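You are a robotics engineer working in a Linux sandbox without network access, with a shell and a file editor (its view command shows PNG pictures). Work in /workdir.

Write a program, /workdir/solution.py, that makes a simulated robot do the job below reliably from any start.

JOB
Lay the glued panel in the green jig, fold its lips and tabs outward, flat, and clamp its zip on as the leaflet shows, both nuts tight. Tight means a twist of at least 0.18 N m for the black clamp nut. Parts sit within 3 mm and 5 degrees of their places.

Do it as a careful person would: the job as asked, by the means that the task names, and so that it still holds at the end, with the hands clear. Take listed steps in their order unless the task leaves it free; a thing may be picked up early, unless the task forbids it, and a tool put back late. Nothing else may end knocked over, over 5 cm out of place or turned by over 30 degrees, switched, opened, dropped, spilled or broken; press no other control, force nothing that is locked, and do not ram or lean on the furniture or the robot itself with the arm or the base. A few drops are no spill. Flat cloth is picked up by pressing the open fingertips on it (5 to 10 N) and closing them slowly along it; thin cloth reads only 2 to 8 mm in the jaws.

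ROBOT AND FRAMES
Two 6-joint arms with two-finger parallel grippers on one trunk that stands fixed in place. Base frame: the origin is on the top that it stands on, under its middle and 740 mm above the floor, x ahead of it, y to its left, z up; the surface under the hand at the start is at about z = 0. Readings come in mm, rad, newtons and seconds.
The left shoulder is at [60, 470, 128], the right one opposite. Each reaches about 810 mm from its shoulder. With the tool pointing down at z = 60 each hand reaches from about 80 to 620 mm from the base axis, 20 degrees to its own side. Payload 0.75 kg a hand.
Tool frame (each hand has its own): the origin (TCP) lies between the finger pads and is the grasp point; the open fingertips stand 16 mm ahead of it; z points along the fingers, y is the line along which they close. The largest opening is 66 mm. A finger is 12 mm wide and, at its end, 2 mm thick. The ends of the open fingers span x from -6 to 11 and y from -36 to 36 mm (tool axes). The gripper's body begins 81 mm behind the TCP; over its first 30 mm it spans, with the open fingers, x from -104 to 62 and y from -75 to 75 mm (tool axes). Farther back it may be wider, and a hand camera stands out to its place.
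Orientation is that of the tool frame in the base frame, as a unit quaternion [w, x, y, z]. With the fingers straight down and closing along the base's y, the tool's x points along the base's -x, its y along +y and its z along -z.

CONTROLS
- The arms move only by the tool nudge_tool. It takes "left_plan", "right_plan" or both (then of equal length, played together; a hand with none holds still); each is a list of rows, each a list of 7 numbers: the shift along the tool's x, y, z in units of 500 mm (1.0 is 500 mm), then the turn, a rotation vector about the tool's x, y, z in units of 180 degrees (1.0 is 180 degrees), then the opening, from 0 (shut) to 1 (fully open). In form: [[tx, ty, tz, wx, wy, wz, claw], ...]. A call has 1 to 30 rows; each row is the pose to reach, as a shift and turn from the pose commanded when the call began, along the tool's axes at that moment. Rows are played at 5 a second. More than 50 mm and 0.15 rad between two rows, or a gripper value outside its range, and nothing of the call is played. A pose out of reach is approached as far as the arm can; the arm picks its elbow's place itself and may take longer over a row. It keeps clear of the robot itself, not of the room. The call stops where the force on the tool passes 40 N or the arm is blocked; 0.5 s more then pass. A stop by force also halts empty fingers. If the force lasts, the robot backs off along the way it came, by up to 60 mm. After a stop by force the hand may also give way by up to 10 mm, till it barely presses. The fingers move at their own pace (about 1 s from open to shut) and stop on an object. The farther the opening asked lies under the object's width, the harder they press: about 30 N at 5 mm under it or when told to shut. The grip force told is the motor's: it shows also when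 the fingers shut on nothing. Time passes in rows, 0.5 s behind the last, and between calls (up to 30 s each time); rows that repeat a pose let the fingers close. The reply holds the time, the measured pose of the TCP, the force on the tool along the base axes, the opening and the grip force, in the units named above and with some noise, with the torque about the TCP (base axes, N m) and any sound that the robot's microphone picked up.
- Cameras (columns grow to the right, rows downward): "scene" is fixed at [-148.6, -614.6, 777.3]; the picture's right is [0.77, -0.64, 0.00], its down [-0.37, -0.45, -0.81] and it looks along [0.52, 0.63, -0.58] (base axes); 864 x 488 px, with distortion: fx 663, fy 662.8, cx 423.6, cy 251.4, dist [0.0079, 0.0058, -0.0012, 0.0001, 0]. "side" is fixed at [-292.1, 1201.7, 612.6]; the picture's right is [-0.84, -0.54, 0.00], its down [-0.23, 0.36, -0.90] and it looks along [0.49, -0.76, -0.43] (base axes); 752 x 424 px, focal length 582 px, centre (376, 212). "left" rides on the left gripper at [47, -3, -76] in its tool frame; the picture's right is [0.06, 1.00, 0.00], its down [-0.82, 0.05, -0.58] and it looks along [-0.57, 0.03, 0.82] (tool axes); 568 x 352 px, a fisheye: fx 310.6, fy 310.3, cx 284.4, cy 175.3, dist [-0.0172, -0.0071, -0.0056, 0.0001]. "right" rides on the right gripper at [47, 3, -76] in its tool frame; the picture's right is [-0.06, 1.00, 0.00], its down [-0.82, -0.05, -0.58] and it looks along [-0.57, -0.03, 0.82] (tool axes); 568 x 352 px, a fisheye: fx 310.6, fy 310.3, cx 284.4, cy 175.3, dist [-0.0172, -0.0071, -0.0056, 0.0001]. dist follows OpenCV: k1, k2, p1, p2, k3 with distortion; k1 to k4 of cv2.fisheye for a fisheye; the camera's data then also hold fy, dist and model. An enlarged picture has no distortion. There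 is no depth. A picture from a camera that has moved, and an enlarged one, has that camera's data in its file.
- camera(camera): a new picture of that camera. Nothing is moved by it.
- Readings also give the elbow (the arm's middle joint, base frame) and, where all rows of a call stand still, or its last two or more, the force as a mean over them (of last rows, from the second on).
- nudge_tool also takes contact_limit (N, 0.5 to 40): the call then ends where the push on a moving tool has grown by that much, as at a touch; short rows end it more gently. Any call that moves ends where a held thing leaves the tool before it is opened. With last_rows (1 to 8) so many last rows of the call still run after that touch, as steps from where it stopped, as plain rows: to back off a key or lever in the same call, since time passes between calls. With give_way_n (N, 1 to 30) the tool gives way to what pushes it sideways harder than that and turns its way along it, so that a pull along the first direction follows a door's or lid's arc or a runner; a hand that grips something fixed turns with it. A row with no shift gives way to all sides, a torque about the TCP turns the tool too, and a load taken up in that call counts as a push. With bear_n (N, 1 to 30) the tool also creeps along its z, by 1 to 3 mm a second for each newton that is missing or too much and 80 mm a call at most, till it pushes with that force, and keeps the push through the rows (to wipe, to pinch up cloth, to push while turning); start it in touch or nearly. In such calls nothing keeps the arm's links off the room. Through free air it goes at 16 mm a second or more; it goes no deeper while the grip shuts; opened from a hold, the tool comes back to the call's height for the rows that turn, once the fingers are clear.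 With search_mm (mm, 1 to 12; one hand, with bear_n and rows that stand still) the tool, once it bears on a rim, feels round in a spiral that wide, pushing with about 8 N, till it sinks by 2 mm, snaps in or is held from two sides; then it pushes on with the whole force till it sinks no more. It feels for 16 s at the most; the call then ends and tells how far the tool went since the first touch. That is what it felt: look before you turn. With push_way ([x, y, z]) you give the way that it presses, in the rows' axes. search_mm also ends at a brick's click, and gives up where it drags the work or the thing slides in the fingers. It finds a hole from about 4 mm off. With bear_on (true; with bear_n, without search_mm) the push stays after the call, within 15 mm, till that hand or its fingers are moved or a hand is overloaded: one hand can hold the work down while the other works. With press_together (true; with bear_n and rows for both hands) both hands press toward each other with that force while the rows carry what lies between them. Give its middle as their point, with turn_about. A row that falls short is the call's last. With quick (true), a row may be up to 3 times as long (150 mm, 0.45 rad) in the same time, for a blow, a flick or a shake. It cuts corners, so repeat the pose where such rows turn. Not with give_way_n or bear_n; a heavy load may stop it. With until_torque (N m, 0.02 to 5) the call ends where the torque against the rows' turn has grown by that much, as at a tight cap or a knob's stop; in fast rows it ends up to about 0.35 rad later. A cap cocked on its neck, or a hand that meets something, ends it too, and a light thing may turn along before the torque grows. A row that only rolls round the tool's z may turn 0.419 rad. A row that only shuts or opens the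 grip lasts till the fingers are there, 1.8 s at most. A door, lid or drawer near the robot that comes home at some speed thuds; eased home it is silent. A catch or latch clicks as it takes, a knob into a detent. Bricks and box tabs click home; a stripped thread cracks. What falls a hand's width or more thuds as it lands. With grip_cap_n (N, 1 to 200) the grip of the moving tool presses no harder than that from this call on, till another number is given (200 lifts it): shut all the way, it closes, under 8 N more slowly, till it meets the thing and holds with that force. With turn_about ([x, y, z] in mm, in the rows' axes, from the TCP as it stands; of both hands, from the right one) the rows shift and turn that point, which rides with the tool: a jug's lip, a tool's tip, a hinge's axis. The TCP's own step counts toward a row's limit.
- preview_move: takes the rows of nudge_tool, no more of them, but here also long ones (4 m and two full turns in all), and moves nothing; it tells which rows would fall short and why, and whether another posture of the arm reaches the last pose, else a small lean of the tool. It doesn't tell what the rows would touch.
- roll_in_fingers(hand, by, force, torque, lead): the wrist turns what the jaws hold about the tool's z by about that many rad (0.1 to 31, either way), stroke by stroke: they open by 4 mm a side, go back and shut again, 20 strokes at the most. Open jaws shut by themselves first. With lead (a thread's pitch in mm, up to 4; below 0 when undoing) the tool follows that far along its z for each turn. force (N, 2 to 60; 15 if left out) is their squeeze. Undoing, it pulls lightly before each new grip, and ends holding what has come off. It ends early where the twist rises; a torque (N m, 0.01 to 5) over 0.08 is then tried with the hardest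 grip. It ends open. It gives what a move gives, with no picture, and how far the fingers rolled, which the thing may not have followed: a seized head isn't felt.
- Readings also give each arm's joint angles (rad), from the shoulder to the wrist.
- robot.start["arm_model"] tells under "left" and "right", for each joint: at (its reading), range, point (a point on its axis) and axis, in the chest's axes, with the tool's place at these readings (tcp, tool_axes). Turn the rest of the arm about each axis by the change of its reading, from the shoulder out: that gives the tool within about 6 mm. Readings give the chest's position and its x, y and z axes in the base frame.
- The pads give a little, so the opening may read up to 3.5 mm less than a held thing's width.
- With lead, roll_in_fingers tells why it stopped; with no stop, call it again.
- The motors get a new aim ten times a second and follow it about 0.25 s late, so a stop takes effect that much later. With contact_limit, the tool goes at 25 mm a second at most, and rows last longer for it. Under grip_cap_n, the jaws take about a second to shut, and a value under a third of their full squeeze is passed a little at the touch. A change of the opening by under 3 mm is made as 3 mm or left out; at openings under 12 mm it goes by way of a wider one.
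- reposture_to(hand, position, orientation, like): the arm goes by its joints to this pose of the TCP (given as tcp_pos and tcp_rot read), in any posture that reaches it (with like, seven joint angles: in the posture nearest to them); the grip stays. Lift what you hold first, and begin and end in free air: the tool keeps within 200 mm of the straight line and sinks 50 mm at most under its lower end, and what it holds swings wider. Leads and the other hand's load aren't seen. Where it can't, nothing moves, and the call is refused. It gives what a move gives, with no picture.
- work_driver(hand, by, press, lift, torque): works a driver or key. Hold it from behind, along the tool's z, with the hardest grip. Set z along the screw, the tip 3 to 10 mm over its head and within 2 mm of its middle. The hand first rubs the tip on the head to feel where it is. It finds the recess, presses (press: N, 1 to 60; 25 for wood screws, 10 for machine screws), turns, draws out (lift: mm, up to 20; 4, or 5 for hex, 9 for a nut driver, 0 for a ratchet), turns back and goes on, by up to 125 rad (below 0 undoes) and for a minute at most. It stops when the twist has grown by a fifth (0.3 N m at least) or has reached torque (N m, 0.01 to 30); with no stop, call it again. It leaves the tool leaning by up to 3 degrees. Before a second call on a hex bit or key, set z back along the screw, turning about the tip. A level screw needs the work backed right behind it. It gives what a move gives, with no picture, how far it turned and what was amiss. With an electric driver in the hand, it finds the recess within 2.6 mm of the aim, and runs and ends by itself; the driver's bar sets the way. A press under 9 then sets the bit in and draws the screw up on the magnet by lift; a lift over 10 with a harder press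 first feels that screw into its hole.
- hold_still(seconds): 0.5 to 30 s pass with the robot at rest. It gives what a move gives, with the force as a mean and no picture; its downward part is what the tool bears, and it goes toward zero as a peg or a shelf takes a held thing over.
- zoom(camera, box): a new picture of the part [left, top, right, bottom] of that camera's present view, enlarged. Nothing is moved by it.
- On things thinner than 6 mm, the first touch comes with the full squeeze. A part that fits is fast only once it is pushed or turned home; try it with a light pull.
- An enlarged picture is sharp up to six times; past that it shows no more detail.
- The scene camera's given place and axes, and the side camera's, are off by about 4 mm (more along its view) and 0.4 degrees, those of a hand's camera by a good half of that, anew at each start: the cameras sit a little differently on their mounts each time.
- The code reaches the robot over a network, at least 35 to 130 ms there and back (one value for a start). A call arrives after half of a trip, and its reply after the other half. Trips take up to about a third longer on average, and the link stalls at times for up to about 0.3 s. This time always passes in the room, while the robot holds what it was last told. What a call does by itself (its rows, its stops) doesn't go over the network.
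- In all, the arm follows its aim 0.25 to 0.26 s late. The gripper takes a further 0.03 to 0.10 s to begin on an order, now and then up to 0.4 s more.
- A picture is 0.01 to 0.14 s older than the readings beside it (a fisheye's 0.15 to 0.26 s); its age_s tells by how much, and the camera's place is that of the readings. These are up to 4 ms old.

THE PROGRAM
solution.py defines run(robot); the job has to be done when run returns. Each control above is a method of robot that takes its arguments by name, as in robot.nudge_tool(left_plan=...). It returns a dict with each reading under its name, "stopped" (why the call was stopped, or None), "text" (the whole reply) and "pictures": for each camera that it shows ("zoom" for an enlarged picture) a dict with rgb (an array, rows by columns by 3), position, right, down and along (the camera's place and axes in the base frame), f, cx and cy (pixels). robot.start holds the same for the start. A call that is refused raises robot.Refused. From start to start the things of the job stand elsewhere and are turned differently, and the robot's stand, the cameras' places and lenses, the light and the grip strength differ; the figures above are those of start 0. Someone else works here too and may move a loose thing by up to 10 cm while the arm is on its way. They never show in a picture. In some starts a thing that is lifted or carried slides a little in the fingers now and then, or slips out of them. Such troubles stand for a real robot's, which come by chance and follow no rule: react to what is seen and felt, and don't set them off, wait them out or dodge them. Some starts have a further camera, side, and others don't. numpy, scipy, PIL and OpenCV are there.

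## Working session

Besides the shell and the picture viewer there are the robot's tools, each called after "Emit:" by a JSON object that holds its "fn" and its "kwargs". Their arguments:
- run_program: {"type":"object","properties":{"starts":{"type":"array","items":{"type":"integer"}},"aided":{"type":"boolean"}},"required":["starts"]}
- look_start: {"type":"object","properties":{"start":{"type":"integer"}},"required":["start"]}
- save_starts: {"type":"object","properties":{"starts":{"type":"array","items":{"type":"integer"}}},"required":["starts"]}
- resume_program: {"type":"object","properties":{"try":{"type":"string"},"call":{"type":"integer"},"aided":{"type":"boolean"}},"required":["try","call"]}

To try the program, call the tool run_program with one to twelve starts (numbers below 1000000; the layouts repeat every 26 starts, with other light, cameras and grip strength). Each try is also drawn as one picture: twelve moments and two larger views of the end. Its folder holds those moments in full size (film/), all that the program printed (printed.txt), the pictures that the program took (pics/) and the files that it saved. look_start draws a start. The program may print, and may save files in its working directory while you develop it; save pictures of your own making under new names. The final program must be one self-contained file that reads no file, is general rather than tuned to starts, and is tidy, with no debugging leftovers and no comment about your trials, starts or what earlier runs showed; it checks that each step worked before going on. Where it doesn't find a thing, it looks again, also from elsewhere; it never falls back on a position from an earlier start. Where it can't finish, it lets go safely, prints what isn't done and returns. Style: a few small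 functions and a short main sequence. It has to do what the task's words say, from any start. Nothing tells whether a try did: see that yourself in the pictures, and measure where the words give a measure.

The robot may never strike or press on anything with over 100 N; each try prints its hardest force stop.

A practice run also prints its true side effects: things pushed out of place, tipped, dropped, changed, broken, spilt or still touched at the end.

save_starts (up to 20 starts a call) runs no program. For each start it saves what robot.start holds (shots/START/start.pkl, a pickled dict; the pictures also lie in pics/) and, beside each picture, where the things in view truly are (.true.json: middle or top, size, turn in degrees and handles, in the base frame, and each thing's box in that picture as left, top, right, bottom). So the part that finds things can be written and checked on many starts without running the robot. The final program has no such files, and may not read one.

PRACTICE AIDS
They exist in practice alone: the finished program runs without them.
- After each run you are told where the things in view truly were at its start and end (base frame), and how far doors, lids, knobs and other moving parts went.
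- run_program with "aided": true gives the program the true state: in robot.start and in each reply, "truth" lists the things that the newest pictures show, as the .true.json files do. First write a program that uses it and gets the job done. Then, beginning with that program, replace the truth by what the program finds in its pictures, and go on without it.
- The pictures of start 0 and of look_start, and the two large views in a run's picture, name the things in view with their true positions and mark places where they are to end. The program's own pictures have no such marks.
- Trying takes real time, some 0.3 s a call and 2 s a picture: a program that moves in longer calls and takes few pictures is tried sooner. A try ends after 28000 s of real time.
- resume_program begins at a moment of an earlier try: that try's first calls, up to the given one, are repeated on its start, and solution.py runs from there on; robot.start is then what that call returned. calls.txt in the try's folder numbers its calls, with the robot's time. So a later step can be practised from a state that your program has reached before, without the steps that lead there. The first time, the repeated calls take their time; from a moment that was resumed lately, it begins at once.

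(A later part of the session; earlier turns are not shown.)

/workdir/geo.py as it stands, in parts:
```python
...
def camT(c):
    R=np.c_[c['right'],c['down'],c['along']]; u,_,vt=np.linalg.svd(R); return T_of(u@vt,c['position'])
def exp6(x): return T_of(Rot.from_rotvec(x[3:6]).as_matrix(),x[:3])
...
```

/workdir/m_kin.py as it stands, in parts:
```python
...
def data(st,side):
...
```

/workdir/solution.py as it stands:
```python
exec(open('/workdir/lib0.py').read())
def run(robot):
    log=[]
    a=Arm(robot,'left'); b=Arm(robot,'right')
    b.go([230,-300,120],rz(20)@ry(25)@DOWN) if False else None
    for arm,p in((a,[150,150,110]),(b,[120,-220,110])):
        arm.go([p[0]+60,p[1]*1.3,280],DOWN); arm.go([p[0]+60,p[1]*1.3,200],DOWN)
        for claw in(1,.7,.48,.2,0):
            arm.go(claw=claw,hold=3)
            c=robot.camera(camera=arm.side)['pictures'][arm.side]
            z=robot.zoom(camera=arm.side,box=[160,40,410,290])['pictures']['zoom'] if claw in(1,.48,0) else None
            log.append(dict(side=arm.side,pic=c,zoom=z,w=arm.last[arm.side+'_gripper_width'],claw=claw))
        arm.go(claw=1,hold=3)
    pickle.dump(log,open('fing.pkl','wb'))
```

```bash
cd /workdir; mkdir -p src; cat > src/a_base.py <<'EOF'
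"""Zip window job: lay the panel in the jig, fold its flaps, stack zip, frame, pad and bar, tighten the nuts.

Lengths are mm, poses are 4x4 matrices.  Every thing has its own frame: z up from its underside, y along its length.
Models of the things are fitted to the edges in the pictures.  One Kalman filter holds their poses together with the
arms' joint offsets and the cameras' mounting errors, so each picture also calibrates the arm that took it.
"""
import cv2
import numpy as np
from scipy.spatial import ConvexHull
from scipy.spatial.transform import Rotation

inv = np.linalg.inv
norm = np.linalg.norm
rad = np.radians


class Failed(Exception):
    """A step can't be finished."""


# ---------------------------------------------------------------- geometry

def pose(rotation=None, position=(0, 0, 0)):
    T = np.eye(4)
    T[:3, 3] = position
    if rotation is not None:
        u, _, vt = np.linalg.svd(rotation)
        T[:3, :3] = u @ vt
    return T


def shift(x=0.0, y=0.0, z=0.0):
    return pose(None, (x, y, z))


def turn(axis, degrees):
    return pose(Rotation.from_euler(axis, degrees, degrees=True).as_matrix())


def from_step(step):
    """Pose from a shift and a rotation vector."""
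    T = shift(*step[:3])
    T[:3, :3] = cv2.Rodrigues(np.array(step[3:], float))[0]
    return T


def to_step(T):
    return np.r_[T[:3, 3], Rotation.from_matrix(T[:3, :3]).as_rotvec()]


def apply(T, points):
    return np.asarray(points, float) @ T[:3, :3].T + T[:3, 3]


def adjoint(T):
    R = T[:3, :3]
    return np.block([[R, np.cross(T[:3, 3], R.T).T], [np.zeros((3, 3)), R]])


def yaw_of(T):
    return np.degrees(np.arctan2(T[1, 0], T[0, 0]))


def tilt_of(T):
    return np.degrees(np.arccos(np.clip(abs(T[2, 2]), 0, 1)))


def wrap(degrees, period=360):
    return (degrees + period / 2) % period - period / 2


def level(T, z):
    """The pose laid flat at height z."""
    return shift(T[0, 3], T[1, 3], z) @ turn('z', yaw_of(T))


def between(A, B, part):
    return A @ from_step(part * to_step(inv(A) @ B))


def rectangle(half_x, half_y, x=0.0, y=0.0, radius=0.0):
    """Counter-clockwise outline, with rounded corners if a radius is given."""
    outline = []
    for k, (sx, sy) in enumerate([(1, 1), (-1, 1), (-1, -1), (1, -1)]):
        for a in rad(90 * k + np.linspace(0, 90, 7 if radius else 1)):
            outline.append((x + sx * (half_x - radius) + radius * np.cos(a),
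                            y + sy * (half_y - radius) + radius * np.sin(a)))
    return np.array(outline)


def circle(radius, x=0.0, y=0.0, corners=12):
    a = np.arange(corners) * 2 * np.pi / corners
    return np.c_[x + radius * np.cos(a), y + radius * np.sin(a)]


def lifted(outline, z):
    return np.c_[outline, np.full(len(outline), float(z))]


EOF
cat > src/b_models.py <<'EOF'
# ---------------------------------------------------------------- what the things look like

def ramp(value, low, high):
    return np.clip((value - low) / (high - low), 0, 1)


# How well a pixel fits a colour.  The arguments are logarithms relative to the table's colour:
# brightness, red over green, blue over green.
COLOURS = {
    'green': lambda l, r, b: ramp(-r, .10, .22) * ramp(-r - b, .08, .22) * ramp(-l, .05, .25),
    'red': lambda l, r, b: ramp(r, .38, .55) * ramp(r + b, .2, .4),
    'black': lambda l, r, b: ramp(-l, .65, .95) * (1 - ramp(abs(r), .14, .26)),
    'pale': lambda l, r, b: ramp(b - r, .03, .09) * ramp(l, -.6, -.4) * ramp(b, -.02, .03),
    'white': lambda l, r, b: ramp(l + 1.5 * b, .08, .22) * ramp(l, -.15, 0),
    'metal': lambda l, r, b: ramp(b - r, .01, .06) * ramp(l, -.85, -.6) * ramp(r, -.2, -.12),
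    'brass': lambda l, r, b: ramp(-b, .35, .6) * ramp(l, -1.1, -.7),
    'bright': lambda l, r, b: ramp(l, -1.0, -.7),
}


class Outline:
    """Edges of an upright prism, with a colour on their left.  Seen sides of a solid one count as that colour."""

    def __init__(self, corners, top, colour, bottom=None, closed=True, beyond=None, spacing=4.0):
        corners = np.asarray(corners, float)
        self.top, self.bottom, self.colour, self.beyond = top, bottom, colour, beyond
        points, ways = [], []
        for a, b in list(zip(corners, np.roll(corners, -1, 0)))[:None if closed else -1]:
            count = max(1, int(norm(b - a) / spacing))
            points += [a + (b - a) * (k + .5) / count for k in range(count)]
            ways += [(b - a) / norm(b - a)] * count
        self.points, self.ways = np.array(points), lifted(ways, 0)

    def seen_from(self, eye):
        points = lifted(self.points, self.top)
        if self.bottom is not None:
            points[np.cross(eye - points, self.ways)[:, 2] > 0, 2] = self.bottom
        return points


class Model:
    def __init__(self, name, colour, corners, height, outlines, hole=None):
        self.name, self.colour, self.corners, self.height = name, colour, np.array(corners), height
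        self.outlines, self.hole = outlines, hole
        self.hull = ConvexHull(np.r_[lifted(corners, 0), lifted(corners, height)]).equations


JIG_TOP, REST_TOP, STUD_Y, STUD_TOP, BLOCK_TOP = 20.0, 14.0, 135.0, 53.4, 31.3
WINDOW_X, WINDOW_HALF_LENGTH, WINDOW_HALF_WIDTH = 30.5, 86.0, 6.5


def jig_model():
    corners = [(53.3, -155.5), (53.3, 155.5), (-114.3, 155.5), (-114.3, 40.5), (-70.3, 40.5), (-70.3, -40.5),
               (-114.3, -40.5), (-114.3, -155.5)]
    outlines = [Outline(corners, JIG_TOP - .5, 'green', 0, beyond='bright')]
    for s in (1, -1):
        block = s * np.array([(-22, 107), (-22, 149), (22, 149), (22, 107)])
        outlines.append(Outline(block, BLOCK_TOP, 'green', closed=False, beyond='bright'))
        outlines += [Outline(circle(4.85, x, s * 142)[::-1], JIG_TOP + .5, 'green', beyond='bright')
                     for x in (-100.5, 39.5)]
    return Model('jig', 'green', corners, JIG_TOP, outlines)


def strip_model(name, colour, half_x, half_y, height, solid, holes=()):
    corners = rectangle(half_x, half_y)
    bottom = 0 if solid else None
    outlines = [Outline(corners, height, colour, bottom)] + [Outline(h[::-1], height, colour, bottom) for h in holes]
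    return Model(name, colour, corners, height, outlines, holes[0] if len(holes) == 1 else None)


def panel_model():
    corners = rectangle(69.5, 105, radius=22)
    return Model('panel', 'pale', corners, 1.2, [Outline(corners, 1.2, 'pale')], rectangle(6.5, 86, WINDOW_X))


def nut_model():
    return Model('nut', 'black', circle(14), 15, [Outline(circle(13.8, corners=24), 15, 'black', 0)])


JIG, PANEL, NUT = jig_model(), panel_model(), nut_model()
ZIP = strip_model('zip', 'black', 15, 116, 1, True)
FRAME = strip_model('frame', 'white', 17, 98, 2, False, [rectangle(6, 86)])
PAD = strip_model('pad', 'red', 15, 116, 6, True, [rectangle(6, 85.5)])
BAR = strip_model('bar', 'metal', 16, 149, 8, False, [circle(3.5, 0, y) for y in (STUD_Y, -STUD_Y)])

# The finger on the tool's +y side, measured from the inner edge of its tip.
TIP_X, TIP_Z = 2.5, 16.0
FINGER = ConvexHull([(TIP_X + s * x, y, z) for s in (1, -1) for x, y, z in
                     [(5.2, 0, TIP_Z), (5.2, 1.5, TIP_Z), (29, 4, -46), (29, 22, -46), (32, 4, -54), (32, 23, -54),
                      (22, 5, -81), (22, 23, -81)]]).equations


EOF
cat > src/c_vision.py <<'EOF'
# ---------------------------------------------------------------- pictures

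class Picture:
    """One picture with its lens.  Camera axes: x right, y down, z along the view."""

    def __init__(self, data):
        self.lens = {k: v for k, v in data.items() if k != 'rgb'}
        self.told = pose(np.c_[data['right'], data['down'], data['along']], data['position'])
        self.rgb = cv2.GaussianBlur(np.asarray(data['rgb'], np.float32), (0, 0), .6)
        self.size = np.array(self.rgb.shape[1::-1])
        self.tones, self.maps = None, {}

    def project(self, points):
        lens, (x, y, z) = self.lens, np.moveaxis(points, -1, 0)
        k, r = lens.get('dist', np.zeros(5)), np.maximum(np.hypot(x, y), 1e-9)
        if lens.get('model') == 'fisheye':
            t = np.minimum(np.arctan2(r, z), 1.4)
            s = t * (1 + k[0] * t ** 2 + k[1] * t ** 4 + k[2] * t ** 6 + k[3] * t ** 8) / r
            a, b = x * s, y * s
        else:
            a, b = x / np.maximum(z, .2 * r), y / np.maximum(z, .2 * r)
            r2 = np.minimum(a * a + b * b, 1)
            s = 1 + k[0] * r2 + k[1] * r2 ** 2 + k[4] * r2 ** 3
            a, b = (a * s + 2 * k[2] * a * b + k[3] * (r2 + 2 * a * a),
                    b * s + 2 * k[3] * a * b + k[2] * (r2 + 2 * b * b))
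        return np.stack([lens['cx'] + lens['f'] * a, lens['cy'] + lens.get('fy', lens['f']) * b], -1)

    def rays(self, pixels):
        """Approximate directions of view."""
        a, b = np.moveaxis((pixels - (self.lens['cx'], self.lens['cy'])) / self.lens['f'], -1, 0)
        if self.lens.get('model') != 'fisheye':
            return np.stack([a, b, np.ones_like(a)], -1)
        r, k = np.maximum(np.hypot(a, b), 1e-9), self.lens['dist']
        t = r / (1 + k[0] * r ** 2 + k[1] * r ** 4 + k[2] * r ** 6)
        return np.stack([a * np.sin(t) / r, b * np.sin(t) / r, np.cos(t)], -1)

    @staticmethod
    def sample(image, pixels):
        pixels = pixels.astype(np.float32)
        return cv2.remap(image, pixels[..., 0], pixels[..., 1], cv2.INTER_LINEAR)

    def table_colour(self):
        """The commonest bright colour on the table's plane."""
        grid = np.mgrid[100:560:8, -350:520:8, 0:1].reshape(3, -1).T
        pixels = self.project(apply(inv(self.told), grid))
        colours = self.sample(self.rgb, pixels[None, ((pixels > 1) & (pixels < self.size - 2)).all(1)])[0] + 1
        colours = colours[colours.mean(1) > .7 * np.percentile(colours.mean(1), 85)]
        hues = np.log(colours[:, [0, 2]] / colours[:, [1]])
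        near = norm(hues[:, None] - hues[None, ::3], axis=2) < .03
        return np.median(colours[::3][near[near.sum(1).argmax()]], 0)

    def balance(self, table):
        scaled = (self.rgb + 6) / (table + 6).astype(np.float32)
        red, green, blue = np.moveaxis(np.log(scaled), -1, 0)
        self.tones = (np.log(scaled.mean(2)), red - green, blue - green)

    def colour(self, name):
        if name not in self.maps:
            self.maps[name] = COLOURS[name](*self.tones).astype(np.float32)
        return self.maps[name]

    def clear_of(self, solids, margin=1.5):
        """1 where none of the solids (pose in camera axes, hull planes) is in view."""
        grid = np.stack(np.meshgrid(np.arange(1.5, self.size[0], 4), np.arange(1.5, self.size[1], 4)), -1)
        rays, clear = self.rays(grid), np.ones(grid.shape[:2], np.float32)
        for T, planes in solids:
            rate = rays @ (T[:3, :3] @ planes[:, :3].T)
            reach = -(planes[:, :3] @ inv(T)[:3, 3] + planes[:, 3] - margin) / np.where(rate == 0, 1e-9, rate)
            clear[np.where(rate < 0, reach, 0).max(-1) < np.where(rate >= 0, reach, np.inf).min(-1)] = 0
        return cv2.resize(cv2.erode(clear, None), tuple(self.size), interpolation=cv2.INTER_NEAREST)

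    def find_edges(self, outline, pixels, normals, reach, clear):
        """Along each normal, the strongest edge with the outline's colour on its inner side only."""
        steps = np.arange(-np.ceil(reach.max()) - 3, np.ceil(reach.max()) + 3.1, .5)
        lines = pixels[:, None] + steps[:, None] * normals[:, None]
        along = (normals[:, ::-1] * (1, -1))[:, None]

        def profile(image):
            return sum(self.sample(image, lines + k * along) for k in (-1, 0, 1)) / 3

        rgb, colour, free = profile(self.rgb), profile(self.colour(outline.colour)), profile(clear) > .99
        slope = norm(rgb[:, 7:-5] - rgb[:, 5:-7], axis=2)
        score = slope * np.clip(colour[:, 1:-11] - colour[:, 11:-1] - .3, 0, .5) * 2 * free[:, :-12] * free[:, 12:]
        if outline.beyond:
            score *= profile(self.colour(outline.beyond))[:, 11:-1]
        steps = steps[6:-6]
        score *= (slope >= np.roll(slope, 1, 1)) & (slope >= np.roll(slope, -1, 1)) & (abs(steps) <= reach[:, None])
        score *= np.exp(-.5 * (steps / reach[:, None]) ** 2)
        i, j = np.arange(len(score)), score[:, 1:-1].argmax(1) + 1
        before, peak, after = slope[i, j - 1], slope[i, j], slope[i, j + 1]
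        offsets = steps[j] + np.clip(.25 * (before - after) / (before - 2 * peak + after - 1e-6), -.25, .25)
        middle = len(steps) // 2
        return offsets, score[i, j] > 2.5, free[:, middle] & free[:, middle + 12]


# ---------------------------------------------------------------- what the robot believes

class Belief:
    """Joint covariance of the small errors of everything that is estimated; each part owns a block of it."""

    def __init__(self):
        self.parts, self.cov = [], np.zeros((0, 0))

    def add(self, part, spread):
        start = len(self.cov)
        self.cov = np.pad(self.cov, (0, len(spread)))
        part.block = np.arange(start, len(self.cov))
        self.parts.append(part)
        self.loosen(part.block, spread)

    def loosen(self, block, spread, keep=0.0):
        """Keep only a share of what is known about a block."""
        self.cov[block, :] *= keep
        self.cov[:, block] *= keep
        self.cov[block, block] += (1 - keep ** 2) * np.square(spread)

    def correct(self, step):
        for part in self.parts:
            part.correct(step[part.block])


class Thing:
    """A thing's pose: in the base frame, or in the tool frame of the hand that holds it."""

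    def __init__(self, belief, model):
        self.belief, self.model, self.name = belief, model, model.name
        self.local, self.holder, self.known = np.eye(4), None, False
        belief.add(self, np.zeros(6))

    @property
    def pose(self):
        return self.holder.tool() @ self.local if self.holder else self.local

    def put(self, local, spread, holder=None):
        """Spread: mm along its x, y, z, then degrees about them."""
        self.local, self.holder, self.known = local, holder, True
        self.belief.loosen(self.block, np.r_[spread[:3], rad(spread[3:])])

    def correct(self, step):
        self.local = self.local @ from_step(step)


class Camera:
    """A fixed camera; its mounting error is estimated."""

    def __init__(self, robot, belief, name):
        self.robot, self.belief, self.name = robot, belief, name
        self.mount, self.table = np.eye(4), Picture(robot.start['pictures'][name]).table_colour()
        belief.add(self, self.first_spread())

    def first_spread(self):
        return np.r_[4, 4, 7, rad([.4, .4, .4])]

    def correct(self, step):
        self.mount = self.mount @ from_step(step)

    def take(self):
        picture = Picture(self.robot.camera(camera=self.name)['pictures'][self.name])
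        picture.balance(self.table)
        return picture

    def eye(self, picture):
        return picture.told @ self.mount

    def blockers(self):
        return []

    def sensitivity(self, picture, thing):
        """How the errors move a thing in the camera's axes."""
        rates = np.zeros((6, len(self.belief.cov)))
        rates[:, self.block[:6]] = -np.eye(6)
        rates[:, thing.block] = adjoint(inv(self.eye(picture)) @ thing.pose)
        return rates


def match_edges(camera, picture, thing, clear, cov, widest):
    """The thing's edges as found in the picture: offsets from the model (px), their rates, and which were found."""
    T, rates = inv(camera.eye(picture)) @ thing.pose, camera.sensitivity(picture, thing)
    matches = []
    for outline in thing.model.outlines:
        points = apply(T, outline.seen_from(inv(T)[:3, 3]))
        pixels = picture.project(points)
        slopes = np.stack([picture.project(points + .1 * e) - pixels for e in np.eye(3)], -1) / .1
        ways = np.einsum('nij,nj->ni', slopes, outline.ways @ T[:3, :3].T)
        normals = ways[:, ::-1] * (-1, 1) / (norm(ways, axis=1, keepdims=True) + 1e-9)
        inside = ((pixels > -widest) & (pixels < picture.size + widest)).all(1) & (points[:, 2] > 10)
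        if inside.any():
            pull = np.einsum('ni,nij->nj', normals, slopes)[inside]
            rows = np.c_[pull, np.cross(points[inside], pull)] @ rates
            reach = np.clip(3 * np.sqrt(np.maximum(((rows @ cov) * rows).sum(1), 0)), 2.5, widest)
            matches.append((rows, *picture.find_edges(outline, pixels[inside], normals[inside], reach, clear)))
    if not matches:
        return np.zeros((0, len(cov))), np.zeros(0), np.zeros(0, bool), np.zeros(0, bool)
    return [np.concatenate(column) for column in zip(*matches)]


def fit(camera, picture, things, covers=(), first_step=None, least=.45, widest=30):
    """Update the belief so that the things' models lie on the picture's edges; undone unless every thing fits.

    Each thing may be hidden by the fingers, by the things after it and by the covers."""
    belief = camera.belief
    total = np.zeros(len(belief.cov)) if first_step is None else first_step.copy()
    belief.correct(total)
    eye = inv(camera.eye(picture))
    solids = [(eye @ t.pose, t.model.hull) for t in list(things) + list(covers)]
    fingers = picture.clear_of([(eye @ T, planes) for T, planes in camera.blockers()])
    clears = [fingers * picture.clear_of(solids[k + 1:]) for k in range(len(things))]
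    for reach in [r for r in (30, 22, 16, 11, 8, 6, 4, 3, 2.5, 2.5) if r <= widest]:
        matches = [match_edges(camera, picture, t, c, belief.cov, reach) for t, c in zip(things, clears)]
        rows, offsets, found, _ = [np.concatenate(column) for column in zip(*matches)]
        rows, offsets, step = rows[found], offsets[found], np.zeros(len(total))
        for scale in (reach / 2, reach / 4, reach / 5):
            weights = 1 / (1 + ((offsets - rows @ step) / scale) ** 2) / max(reach / 3, 1) ** 2
            system = np.eye(len(total)) + belief.cov @ (rows.T * weights) @ rows
            step = np.linalg.solve(system, belief.cov @ (rows.T * weights) @ (offsets + rows @ total)) - total
        belief.correct(step)
        total += step
    hits = [(found & (abs(offsets - rows @ step) < 1)).sum() for rows, offsets, found, _ in matches]
    shares = [n / max(m[3].sum(), 1) for n, m in zip(hits, matches)]
    surprise = total @ np.linalg.solve(belief.cov + 1e-10 * np.eye(len(total)), total)
    good = min(hits) >= 8 and min(shares) >= least and surprise < 60
    camera.report = (hits, np.round(shares, 2), round(surprise, 1), good)
    if good:
        cov = np.linalg.solve(system, belief.cov)
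        belief.cov = (cov + cov.T) / 2
    else:
        belief.correct(-total)
    return good


def candidates(camera, picture, model, z, centre, radius, yaws, count=3):
    """Poses at height z, within a radius of a centre, at which the picture shows the model's colour and outline."""
    cell = 1.0 if model is NUT else 2.5
    half = int((abs(model.corners).max() * 1.3 + 14) / cell)
    span = np.arange(-int(radius / cell) - half, int(radius / cell) + half + 1) * cell
    xs, ys = np.meshgrid(centre[0] + span, centre[1] + span)
    eye = inv(camera.eye(picture))
    pixels = picture.project(apply(eye, np.stack([xs, ys, np.full_like(xs, z + model.height * .6)], -1)))
    clear = picture.sample(picture.clear_of([(eye @ T, planes) for T, planes in camera.blockers()]), pixels)
    votes = (2 * picture.sample(picture.colour(model.colour), pixels) - 1) * clear
    best, best_yaw = np.full(xs.shape, -9.0), np.zeros(xs.shape)
    for yaw in yaws:
        body = np.zeros((2 * half + 1,) * 2, np.uint8)
        for outline, value in ((model.corners, 1), (model.hole, 0)):
            if outline is not None:
                corners = (apply(turn('z', yaw), lifted(outline, 0))[:, :2] / cell + half) * 16
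                cv2.fillPoly(body, [corners.astype(np.int32)], value, shift=4)
        grown = cv2.dilate(body, cv2.getStructuringElement(cv2.MORPH_ELLIPSE, (2 * int(12 / cell) + 1,) * 2)) - body
        score = cv2.filter2D(votes, -1, body / body.sum() - grown / grown.sum(), borderType=cv2.BORDER_CONSTANT) / 2
        best_yaw[score > best] = yaw
        best = np.maximum(best, score)
    best[np.hypot(xs - centre[0], ys - centre[1]) > radius] = -9
    poses = []
    while len(poses) < count and best.max() > .25:
        k = np.unravel_index(best.argmax(), best.shape)
        poses.append((shift(xs[k], ys[k], z) @ turn('z', best_yaw[k]), best[k]))
        best[np.hypot(xs - xs[k], ys - ys[k]) < 26] = -9
    return poses


EOF
cat > src/d_arm.py <<'EOF'
# ---------------------------------------------------------------- arms

DOWN = turn('y', 180)
JOINTS = [0, 1, 3, 4, 5, 6]                           # the readings' third joint doesn't exist on these arms
LOOSE = rad([.05, .08, .1, .1, .15, .1])              # part of the joints' error that changes with the posture
MAX_OPENING = 66.0


class Arm(Camera):
    """An arm with its hand camera.  Poses are those of the true tool, with the joints' offsets taken into account."""

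    def __init__(self, robot, belief, name):
        super().__init__(robot, belief, name)
        model = robot.start['arm_model'][name]
        self.axes = np.array(model['axis'])[JOINTS]
        self.axes /= norm(self.axes, axis=1, keepdims=True)
        self.pivots = np.array(model['point'])[JOINTS] + robot.start['chest position']
        self.home = np.array(model['at'])[JOINTS]
        self.home_tool = pose(np.array(model['tool_axes']).T, np.add(model['tcp'], robot.start['chest position']))
        self.limits = np.array(model['range'])[JOINTS]
        self.offsets, self.loose = np.zeros(6), np.zeros(6)
        self.play = rad([.14, .92, .42, .17, .22, .2])  # how far each joint trails its command, either way
        self.tension = np.zeros(6)                       # how much of that is taken up now
        self.opening = MAX_OPENING
        self.read(robot.start)
        self.pictured = self.joints

    def first_spread(self):
        return np.r_[2, 2, 2, rad([.25] * 3), rad([1.5, 1.2, 1.2, 2.5, 2, 2.5]), LOOSE]

    def correct(self, step):
        super().correct(step[:6])
        self.offsets, self.loose = self.offsets + step[6:12], self.loose + step[12:]

    def forward(self, joints):
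        """The tool's pose and each joint's twist in the base frame."""
        T, twists = np.eye(4), []
        for axis, pivot, angle in zip(self.axes, self.pivots, joints - self.home):
            way = T[:3, :3] @ axis
            twists.append(np.r_[np.cross(apply(T, pivot), way), way])
            T = T @ shift(*pivot) @ from_step(np.r_[0, 0, 0, axis * angle]) @ shift(*-pivot)
        return T @ self.home_tool, np.array(twists).T

    def inverse(self, target, joints):
        for _ in range(40):
            T, twists = self.forward(joints)
            step = np.linalg.solve(adjoint(inv(T)) @ twists, to_step(inv(T) @ target))
            joints = joints + step * min(1, .3 / (abs(step).max() + 1e-12))
            if abs(step).max() < 1e-4:
                return joints
        return None

    def read(self, reply):
        w, x, y, z = reply[self.name + '_tcp_rot']
        told = pose(Rotation.from_quat([x, y, z, w]).as_matrix(), reply[self.name + '_tcp_pos'])
        rough = np.array(reply[self.name + '_joint angles'])[JOINTS]
        joints = self.inverse(told, rough)
        self.joints = rough if joints is None else joints
        self.width = reply[self.name + '_gripper_width']
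        self.force = np.array(reply[self.name + '_contact_force'])
        self.reply = reply

    def error(self):
        return self.offsets + self.loose

    def tool(self):
        return self.forward(self.joints + self.error())[0]

    def take(self):
        keep = np.exp(-norm(self.joints - self.pictured) / .3 - .05)
        self.belief.loosen(self.block[12:], LOOSE, keep)
        self.loose, self.pictured = self.loose * keep, self.joints
        picture = super().take()
        picture.on_tool = inv(self.forward(self.joints)[0]) @ picture.told
        return picture

    def eye(self, picture):
        return self.tool() @ picture.on_tool @ self.mount

    def blockers(self):
        return [(self.tool() @ np.diag([1, s, 1, 1]) @ shift(y=self.width / 2), FINGER) for s in (1, -1)]

    def sensitivity(self, picture, thing):
        rates = super().sensitivity(picture, thing)
        if thing.holder is not self:
            twists = adjoint(inv(self.eye(picture))) @ self.forward(self.joints + self.error())[1]
            rates[:, self.block[6:]] = -np.c_[twists, twists]
        return rates

    def plan(self, targets, pace=40.0, start=None):
        """Joint readings along straight lines through the targets, one for each row; None if out of reach."""
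        joints = (self.joints if start is None else start) + self.error()
        T, path = self.forward(joints)[0], []
        for target in targets:
            step = to_step(inv(T) @ target)
            count = int(np.ceil(max(norm(step[:3]) / pace, norm(step[3:]) / min(.11, pace / 100), 1e-6)))
            for k in range(1, count + 1):
                joints = self.inverse(between(T, target, k / count), joints)
                if joints is None or not self.allows(joints - self.error()):
                    return None
                path.append(joints - self.error())
            T = target
        return path

    def allows(self, joints):
        return (joints > self.limits[:, 0] + .05).all() and (joints < self.limits[:, 1] - .05).all()

    def sag(self, joints):
        """The shoulder and elbow hang lower the farther the arm reaches."""
        reach = norm((self.forward(joints)[0][:3, 3] - self.pivots[0])[:2])
        return rad([0, .0024, 0, 0, 0, 0]) * reach

    def send(self, commands, opening=None, **options):
        """Play rows of joint commands and keep track of how far each joint trails."""
        now = self.joints + self.tension - self.sag(self.joints)
        self.opening = self.opening if opening is None else opening
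        origin, rows = inv(self.forward(now)[0]), []
        last = np.eye(4)
        for command in commands:
            T = origin @ self.forward(command)[0]
            step = to_step(inv(last) @ T)
            count = int(max(norm(step[:3]) / 48, norm(step[3:]) / .145)) + 1
            rows += [to_step(between(last, T, k / count)) for k in range(1, count + 1)]
            last = T
        claw = float(np.clip(self.opening / MAX_OPENING, 0, 1))
        plan = [[*map(float, row / (500, 500, 500, np.pi, np.pi, np.pi)), claw] for row in rows]
        self.read(self.robot.nudge_tool(**{self.name + '_plan': plan}, **options))
        if self.reply['stopped']:
            self.tension = np.zeros(6)
            return False
        self.tension = np.clip(commands[-1] + self.sag(self.joints) - self.joints, -self.play, self.play)
        return True

    def follow(self, path, opening=None, **options):
        """Go through joint readings, leading each joint by its friction."""
        for first in range(0, len(path), 22):
            tension, last, commands = self.tension, self.joints, []
            for joints in path[first:first + 22]:
                tension = np.clip(tension + (joints - last) * self.play / rad(.012), -self.play, self.play)
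                commands.append(joints + tension - self.sag(joints))
                last = joints
            if not self.send(commands, opening, **options):
                return False
        return True

    def move(self, *targets, pace=40.0, opening=None):
        path = self.plan(targets, pace)
        if path is None:
            raise Failed(f"the {self.name} hand can't reach its place")
        if not self.follow(path, opening):
            raise Failed(f'the {self.name} hand was stopped: {self.reply["stopped"]}')

    def miss(self, target, lever=100.0):
        """The larger of the fingertips' distance from the target and what the turn makes at a lever."""
        step = to_step(inv(target @ shift(z=TIP_Z)) @ self.tool() @ shift(z=TIP_Z))
        return max(norm(step[:3]), norm(step[3:]) * lever)

    def settle(self, target, within=.4, lever=100.0, tries=6):
        for _ in range(tries):
            if self.miss(target, lever) < within:
                break
            self.move(target, pace=10)

    def grip(self, opening, **options):
        self.send([self.joints + self.tension - self.sag(self.joints)] * 2, opening, **options)


EOF
cat > dev.py <<'EOF'
# ---- dev helpers (not in final)
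import pickle, json, time
np.set_printoptions(precision=2, suppress=True, linewidth=170)
LOG=open('log.txt','a')
def log(*a):
    print(*a,file=LOG); LOG.flush()
def overlay(camera,picture,things,name,sc=2):
    im=cv2.resize(np.clip(picture.rgb[:,:,::-1],0,255).astype(np.uint8),None,fx=sc,fy=sc,interpolation=cv2.INTER_CUBIC)
    for t in things:
        T=inv(camera.eye(picture))@t.pose
        for o in t.model.outlines:
            P=apply(T,o.seen_from(inv(T)[:3,3]))
            for u,v in (picture.project(P[P[:,2]>5])+.5)*sc-.5:
                if abs(u)<5000 and abs(v)<5000: cv2.circle(im,(int(u*16),int(v*16)),16,(255,0,255),-1,cv2.LINE_AA,4)
    if name: cv2.imwrite(name,im)
    return im
def truth_of(reply,name): return [t for t in reply.get('truth',[]) if name in t['name']]
def tpose(t): return shift(t['centre'][0],t['centre'][1],t['foot_top_z'][0])@turn('z',t['yaw']+90)
def st(T):
    s=to_step(T); return np.r_[s[:3],np.degrees(s[3:])]
class Rec:
    """robot proxy: counts calls, keeps the replies"""
    def __init__(s,robot): s.r=robot; s.start=robot.start; s.Refused=robot.Refused; s.n=0; s.calls=[]; s.truth={}
    def __getattr__(s,k):
        f=getattr(s.r,k)
        def g(**kw):
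            r=f(**kw); s.n+=1; s.calls.append((k,kw,r)); s.last=r
            for t in r.get('truth',[]): s.truth[t['name']]=t
            return r
        return g
    def dump(s): pickle.dump(dict(start=s.start,calls=s.calls),open('rec.pkl','wb'))
EOF
cat > mk.sh <<'EOF'
#!/bin/bash
# usage: mk.sh exp.py  -> solution.py = src/* + dev.py + exp
cd /workdir; cat src/*.py dev.py "$@" > solution.py; python3 -c "import ast;ast.parse(open('solution.py').read())"
EOF
chmod +x mk.sh
cat > e1.py <<'EOF'
def run(robot):
    robot=Rec(robot)
    try: main(robot)
    finally: robot.dump()
def main(robot):
    B=Belief(); scene=Camera(robot,B,'scene'); L=Arm(robot,B,'left'); R=Arm(robot,B,'right'); jig=Thing(B,JIG)
    log('table',scene.table,L.table,R.table)
    R.move(shift(300,-330,260)@turn('z',30)@DOWN)
    pic=scene.take(); c=candidates(scene,pic,JIG,0,(330,130),200,range(-20,21,4)); log([(st(T),s) for T,s in c])
    jig.put(c[0][0],[8,8,.1,.02,.02,3]); fit(scene,pic,[jig]); log('scene',scene.report,st(jig.pose))
    for k,(x,y,z,yaw) in enumerate([(-110,0,210,0),(-60,70,150,-90),(-70,-10,130,45),(-80,0,110,-30)]):
        L.move(jig.pose@shift(x,y,z)@turn('z',yaw)@DOWN); pic=L.take()
        fit(L,pic,[jig]); log('L',L.report,st(jig.pose),np.degrees(L.offsets),st(L.mount)); overlay(L,pic,[jig],f'o{k}.png')
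    rng=np.random.default_rng(0)
    base=jig.pose@shift(0,0,70)@turn('z',-90)@DOWN
    for k in range(8):
        T=base@from_step(np.r_[rng.normal(0,[1,3][k%2],3),rng.normal(0,.005,3)])
        for i in range(4):
            L.move(T,pace=10 if k else 40); log(k,i,st(inv(T)@L.tool()),np.degrees(L.tension))
    tr={t['name']:t for t in robot.start['truth']}
    nuts=truth_of(robot.start,'clamp nut')
    def views(arm,T,specs):
        for x,y,z,yaw,pitch,w in specs:
            try: arm.move(level(T,0)@shift(x,y,z)@turn('z',yaw)@turn('y',pitch)@DOWN,opening=w); arm.take()
            except Failed as e: log(e)
    views(L,tpose(tr['red press pad']),[(-60,0,150,0,0,66),(0,20,90,-90,0,66),(0,0,45,-90,0,50),(0,0,100,-90,0,50)])
    views(L,tpose(tr['press bar']),[(0,20,90,-90,0,66),(0,0,45,-90,0,50),(-40,0,150,-90,0,66)])
    for n in nuts: views(L,shift(*n['centre']),[(0,0,150,-45,0,66),(0,0,55,-45,0,66),(0,0,150,-45,0,66)])
    views(L,tpose(tr['glued purse panel']),[(0,0,200,0,0,66),(10,0,110,0,0,66),(30,20,110,-90,0,66),(30,0,45,-90,0,66),(30,0,45,-90,0,0),(30,0,200,-45,0,66)])
    L.move(shift(250,400,250)@DOWN)
    for k,(x,y,z,yaw,pitch) in enumerate([(-80,-200,200,60,-10),(-40,-150,140,90,-20),(-110,-150,130,30,0)]):
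        R.move(jig.pose@shift(x,y,z)@turn('z',yaw)@turn('y',pitch)@DOWN); pic=R.take()
        fit(R,pic,[jig]); log('R',R.report,st(jig.pose),np.degrees(R.offsets),st(R.mount)); overlay(R,pic,[jig],f'r{k}.png')
    views(R,tpose(tr['black zip']),[(0,0,200,-60,0,66),(0,0,120,-90,0,66),(0,0,45,-90,0,50),(0,0,100,-90,0,66)])
    views(R,tpose(tr['white stiffener frame']),[(0,0,120,-90,0,66),(0,0,45,-90,0,50),(0,0,100,-90,0,66)])
EOF
./mk.sh e1.py
```

```text
(no output)
```

Emit:
{"fn": "run_program", "kwargs": {"starts": [4], "aided": true}}

```text
start 4: the program ran to its end; ended at 102 s after 101 calls; force stops 0; side effects: none; picture: runs/009_start4/film.png
truly, at the start (base frame, mm): glued purse panel middle [232.0, 416.0, 15.0], turned -99.0 degrees; black zip middle [355.0, -118.0, 17.0], turned -20.0 degrees; white stiffener frame middle [332.0, -179.0, 15.0], turned -20.0 degrees; red press pad middle [438.0, 115.0, 17.0], turned -90.0 degrees; press bar middle [502.0, 115.0, 18.0], turned -90.0 degrees; black clamp nut middle [439.0, 270.0, 8.0], turned 130.0 degrees; black clamp nut middle [502.0, 337.0, 8.0], turned -74.0 degrees; letter e type middle [388.0, -467.0, 20.0], turned -90.0 degrees; letter r type middle [388.0, -511.0, 20.0], turned 90.0 degrees; letter t type middle [442.0, -489.0, 20.0], turned -90.0 degrees; letter m type middle [442.0, -533.0, 20.0], turned -90.0 degrees; slotted plate middle [370.0, -365.0, 17.0], turned 0.0 degrees; type board middle [415.0, -555.0, 5.0], turned -90.0 degrees; plate rest middle [370.0, -365.0, 7.0], turned -90.0 degrees; leaflet middle [609.0, -555.0, 133.0], turned -90.0 degrees; upper window lip middle [269.0, 410.0, 19.0], turned to 68.0 degrees (shut 0.0, open 110.0)
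truly, at the end (base frame, mm): glued purse panel middle [232.0, 416.0, 15.0], turned -99.0 degrees; black zip middle [355.0, -118.0, 17.0], turned -20.0 degrees; white stiffener frame middle [332.0, -179.0, 15.0], turned -20.0 degrees; red press pad middle [438.0, 115.0, 17.0], turned -90.0 degrees; press bar middle [502.0, 115.0, 18.0], turned -90.0 degrees; black clamp nut middle [439.0, 270.0, 8.0], turned 130.0 degrees; black clamp nut middle [502.0, 337.0, 8.0], turned -74.0 degrees; zip rest middle [343.0, -148.0, 7.0], turned -110.0 degrees; slotted plate middle [370.0, -365.0, 17.0], turned 0.0 degrees; plate rest middle [370.0, -365.0, 7.0], turned -90.0 degrees; lower window lip middle [256.0, 412.0, 19.0], turned to 68.0 degrees (shut 0.0, open 110.0); upper window lip middle [269.0, 410.0, 19.0], turned to 68.0 degrees (shut 0.0, open 110.0); panel rest middle [232.0, 416.0, 7.0], turned -99.0 degrees; first end tab middle [276.0, 496.0, 18.0], turned to 68.0 degrees (shut 0.0, open 110.0); letter e type middle [388.0, -467.0, 20.0], turned -90.0 degrees; bar rest middle [470.0, 115.0, 7.0], turned -90.0 degrees
truly, parts that move: upper window lip turns from 0 (shut) to 110 (open) degrees: 68 at the start, 68 to 68 on the way, 68 at the end; lower window lip turns from 0 (shut) to 110 (open) degrees: 68 at the start, 68 to 68 on the way, 68 at the end; first end tab turns from 0 (shut) to 110 (open) degrees: 68 at the start, 68 to 68 on the way, 68 at the end; second end tab turns from 0 (shut) to 110 (open) degrees: 68 at the start, 68 to 68 on the way, 68 at the end
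```

```bash
cd /workdir && ls && cat runs/009_start4/log.txt | head -100 && ls runs/009_start4
```

```text
cal0.pkl
cal3.pkl
cal4.pkl
cams006.pkl
dev.py
dev_util.py
e1.py
geo.py
lib0.py
m_cal.py
m_col.py
m_fing.py
m_fr.py
m_fr2.py
m_jig.py
m_kin.py
m_kin2.py
mk.sh
pics
runs
shots
solution.py
src
start0
v
table [203.36 187.82 156.59] [199.01 187.14 156.01] [197.99 180.74 147.97]
[(array([332.5, 105. ,   0. ,   0. ,   0. ,   0. ]), np.float64(0.7917531728744507)), (array([332.5,  77.5,   0. ,   0. ,   0. ,   0. ]), np.float64(0.6382996439933777)), (array([332.5, 132.5,   0. ,   0. ,   0. ,   0. ]), np.float64(0.6333060264587402))]
scene ([np.int64(321)], array([0.87]), np.float64(0.6), np.True_) [333.12 108.74  -0.    -0.     0.     0.02]
L ([np.int64(192)], array([0.95]), np.float64(0.8), np.True_) [331.89 109.27  -0.    -0.    -0.     0.08] [-0.03 -0.01 -0.15  1.77  0.35 -1.04] [-0.07  0.19 -0.04  0.02 -0.01  0.01]
L ([np.int64(184)], array([0.84]), np.float64(7.2), np.True_) [331.13 109.38   0.    -0.     0.     0.12] [-0.02 -0.03 -0.17  2.27  0.3  -0.82] [ 0.29  0.67  0.66 -0.32  0.16  0.12]
L ([np.int64(148)], array([0.72]), np.float64(19.2), np.True_) [329.4  110.1    0.     0.    -0.     0.22] [ 0.24 -0.21  0.01  2.2   0.16 -0.67] [ 0.26 -0.21  0.39 -0.24  0.12  0.09]
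L ([np.int64(132)], array([0.72]), np.float64(3.6), np.True_) [329.43 109.18   0.     0.    -0.     0.22] [ 0.33 -0.11 -0.06  2.18  0.04 -0.54] [ 0.31 -0.18  0.23 -0.31  0.11  0.08]
0 0 [-0.56  1.1   0.1  -0.03 -0.32 -0.28] [ 0.    0.89 -0.39 -0.01  0.05 -0.2 ]
0 1 [-0.76  1.38 -0.19 -0.03 -0.16  0.21] [ 0.14 -0.92  0.42 -0.17  0.22  0.16]
0 2 [ 1.48 -1.02  2.24  0.13  0.33  0.2 ] [ 0.11 -0.92  0.05 -0.07  0.22  0.2 ]
0 3 [ 1.26 -0.92  1.33  0.22  0.25 -0.12] [-0.13 -0.92 -0.42  0.14  0.15  0.11]
1 0 [-0.98 -0.25 -0.6   0.04 -0.14 -0.01] [-0.14 -0.92  0.42 -0.17 -0.22 -0.2 ]
1 1 [-0.27  0.46 -0.67 -0.21 -0.07  0.31] [-0.14 -0.85  0.42 -0.03 -0.13  0.02]
1 2 [ 1.43 -0.43  0.92  0.03  0.18 -0.02] [-0.11  0.92  0.1   0.17  0.22  0.17]
1 3 [ 1.15 -1.65  1.32  0.11  0.26  0.3 ] [ 0.03  0.92 -0.42  0.17  0.22 -0.04]
2 0 [ 0.63 -0.59 -2.69 -0.01 -0.23 -0.06] [ 0.14  0.92 -0.42  0.03  0.15  0.2 ]
2 1 [-1.15  0.35  0.55 -0.09  0.18 -0.06] [ 0.01  0.62 -0.05  0.02 -0.22 -0.06]
2 2 [-2.05  0.86  0.64 -0.17 -0.06 -0.07] [-0.14 -0.92  0.42  0.17 -0.15 -0.2 ]
2 3 [-0.26 -0.2   2.31  0.23  0.01 -0.07] [-0.1  -0.92  0.39 -0.02  0.22 -0.17]
3 0 [-0.36 -0.85  0.6   0.33  0.1   0.24] [-0.14 -0.92 -0.26 -0.05 -0.05  0.09]
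3 1 [ 0.13  0.14 -1.3   0.01 -0.06  0.08] [-0.09 -0.8   0.42 -0.17 -0.22  0.2 ]
3 2 [ 0.77 -0.34  0.74 -0.16  0.11  0.06] [0.08 0.92 0.11 0.03 0.   0.13]
3 3 [ 0.75 -0.91  1.3   0.17 -0.06 -0.02] [-0.1   0.92 -0.42 -0.01  0.22 -0.11]
4 0 [-0.03  1.06 -0.37  0.02 -0.1   0.09] [ 0.14 -0.92  0.42 -0.17 -0.22  0.2 ]
4 1 [-0.02  0.55 -0.57  0.02 -0.1   0.09] [ 0.14 -0.9   0.42 -0.17 -0.22  0.2 ]
4 2 [-0.25 -1.08  0.37 -0.29  0.08  0.  ] [-0.11  0.83  0.15  0.13  0.04 -0.17]
4 3 [-0.77 -1.79 -0.06  0.03  0.07  0.09] [-0.14  0.92 -0.42  0.17  0.15 -0.2 ]
5 0 [ 0.23  0.07 -2.36 -0.13 -0.21 -0.08] [ 0.14  0.92 -0.42  0.15  0.2  -0.2 ]
5 1 [-0.37  0.66 -0.34 -0.13  0.12  0.08] [ 0.1   0.81 -0.17  0.09 -0.22 -0.2 ]
5 2 [-0.86  0.86 -0.24 -0.3  -0.04  0.07] [-0.14 -0.92  0.42  0.17 -0.1  -0.2 ]
5 3 [-0.36 -0.32  0.95 -0.05  0.04 -0.09] [-0.14 -0.92  0.36  0.17  0.22 -0.2 ]
6 0 [ 0.51  0.39  1.23  0.05  0.2  -0.12] [-0.1  -0.92  0.42  0.17 -0.22 -0.2 ]
6 1 [-0.22 -0.48 -0.23  0.21 -0.45 -0.12] [ 0.14 -0.74  0.17 -0.17  0.08 -0.01]
6 2 [ 0.79 -0.41 -0.29  0.13 -0.05  0.13] [ 0.14  0.92 -0.42 -0.17  0.21  0.2 ]
6 3 [-0.41  0.26 -1.88 -0.11 -0.13  0.06] [ 0.13  0.92 -0.28 -0.16 -0.07  0.2 ]
7 0 [-0.21  0.94 -0.77  0.01 -0.01 -0.23] [-0.06 -0.92  0.42 -0.17  0.03  0.06]
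7 1 [ 1.    0.02  0.47  0.01  0.31 -0.08] [ 0.14 -0.92  0.4   0.03 -0.22 -0.2 ]
7 2 [-0.51 -0.06  0.61  0.08 -0.1   0.24] [ 0.12 -0.92 -0.1   0.04 -0.12  0.1 ]
7 3 [-0.1  -0.07  0.75 -0.08  0.07  0.08] [ 0.08 -0.92  0.37 -0.06  0.22  0.17]
R ([np.int64(208)], array([0.72]), np.float64(10.0), np.True_) [333.21 112.96   0.    -0.     0.     0.27] [ 1.13 -1.17  1.58 -2.78 -2.15 -2.17] [ 0.04 -2.02 -0.57 -0.09 -0.   -0.03]
R ([np.int64(207)], array([0.72]), np.float64(9.8), np.True_) [333.39 113.51   0.01  -0.     0.     0.19] [ 2.   -1.38  1.61 -3.23 -2.14 -1.26] [-2.45 -2.79  1.89 -0.13 -0.12 -0.05]
R ([np.int64(92)], array([0.5]), np.float64(9.0), np.True_) [334.51 114.72   0.01  -0.     0.     0.23] [ 1.71 -1.25  1.59 -2.89 -1.94 -1.74] [-2.16 -1.36  3.15 -0.17 -0.3  -0.19]
calls.txt
film
film.png
log.txt
o0.png
o1.png
o2.png
o3.png
pics
printed.txt
r0.png
r1.png
r2.png
rec.pkl
solution.py
```

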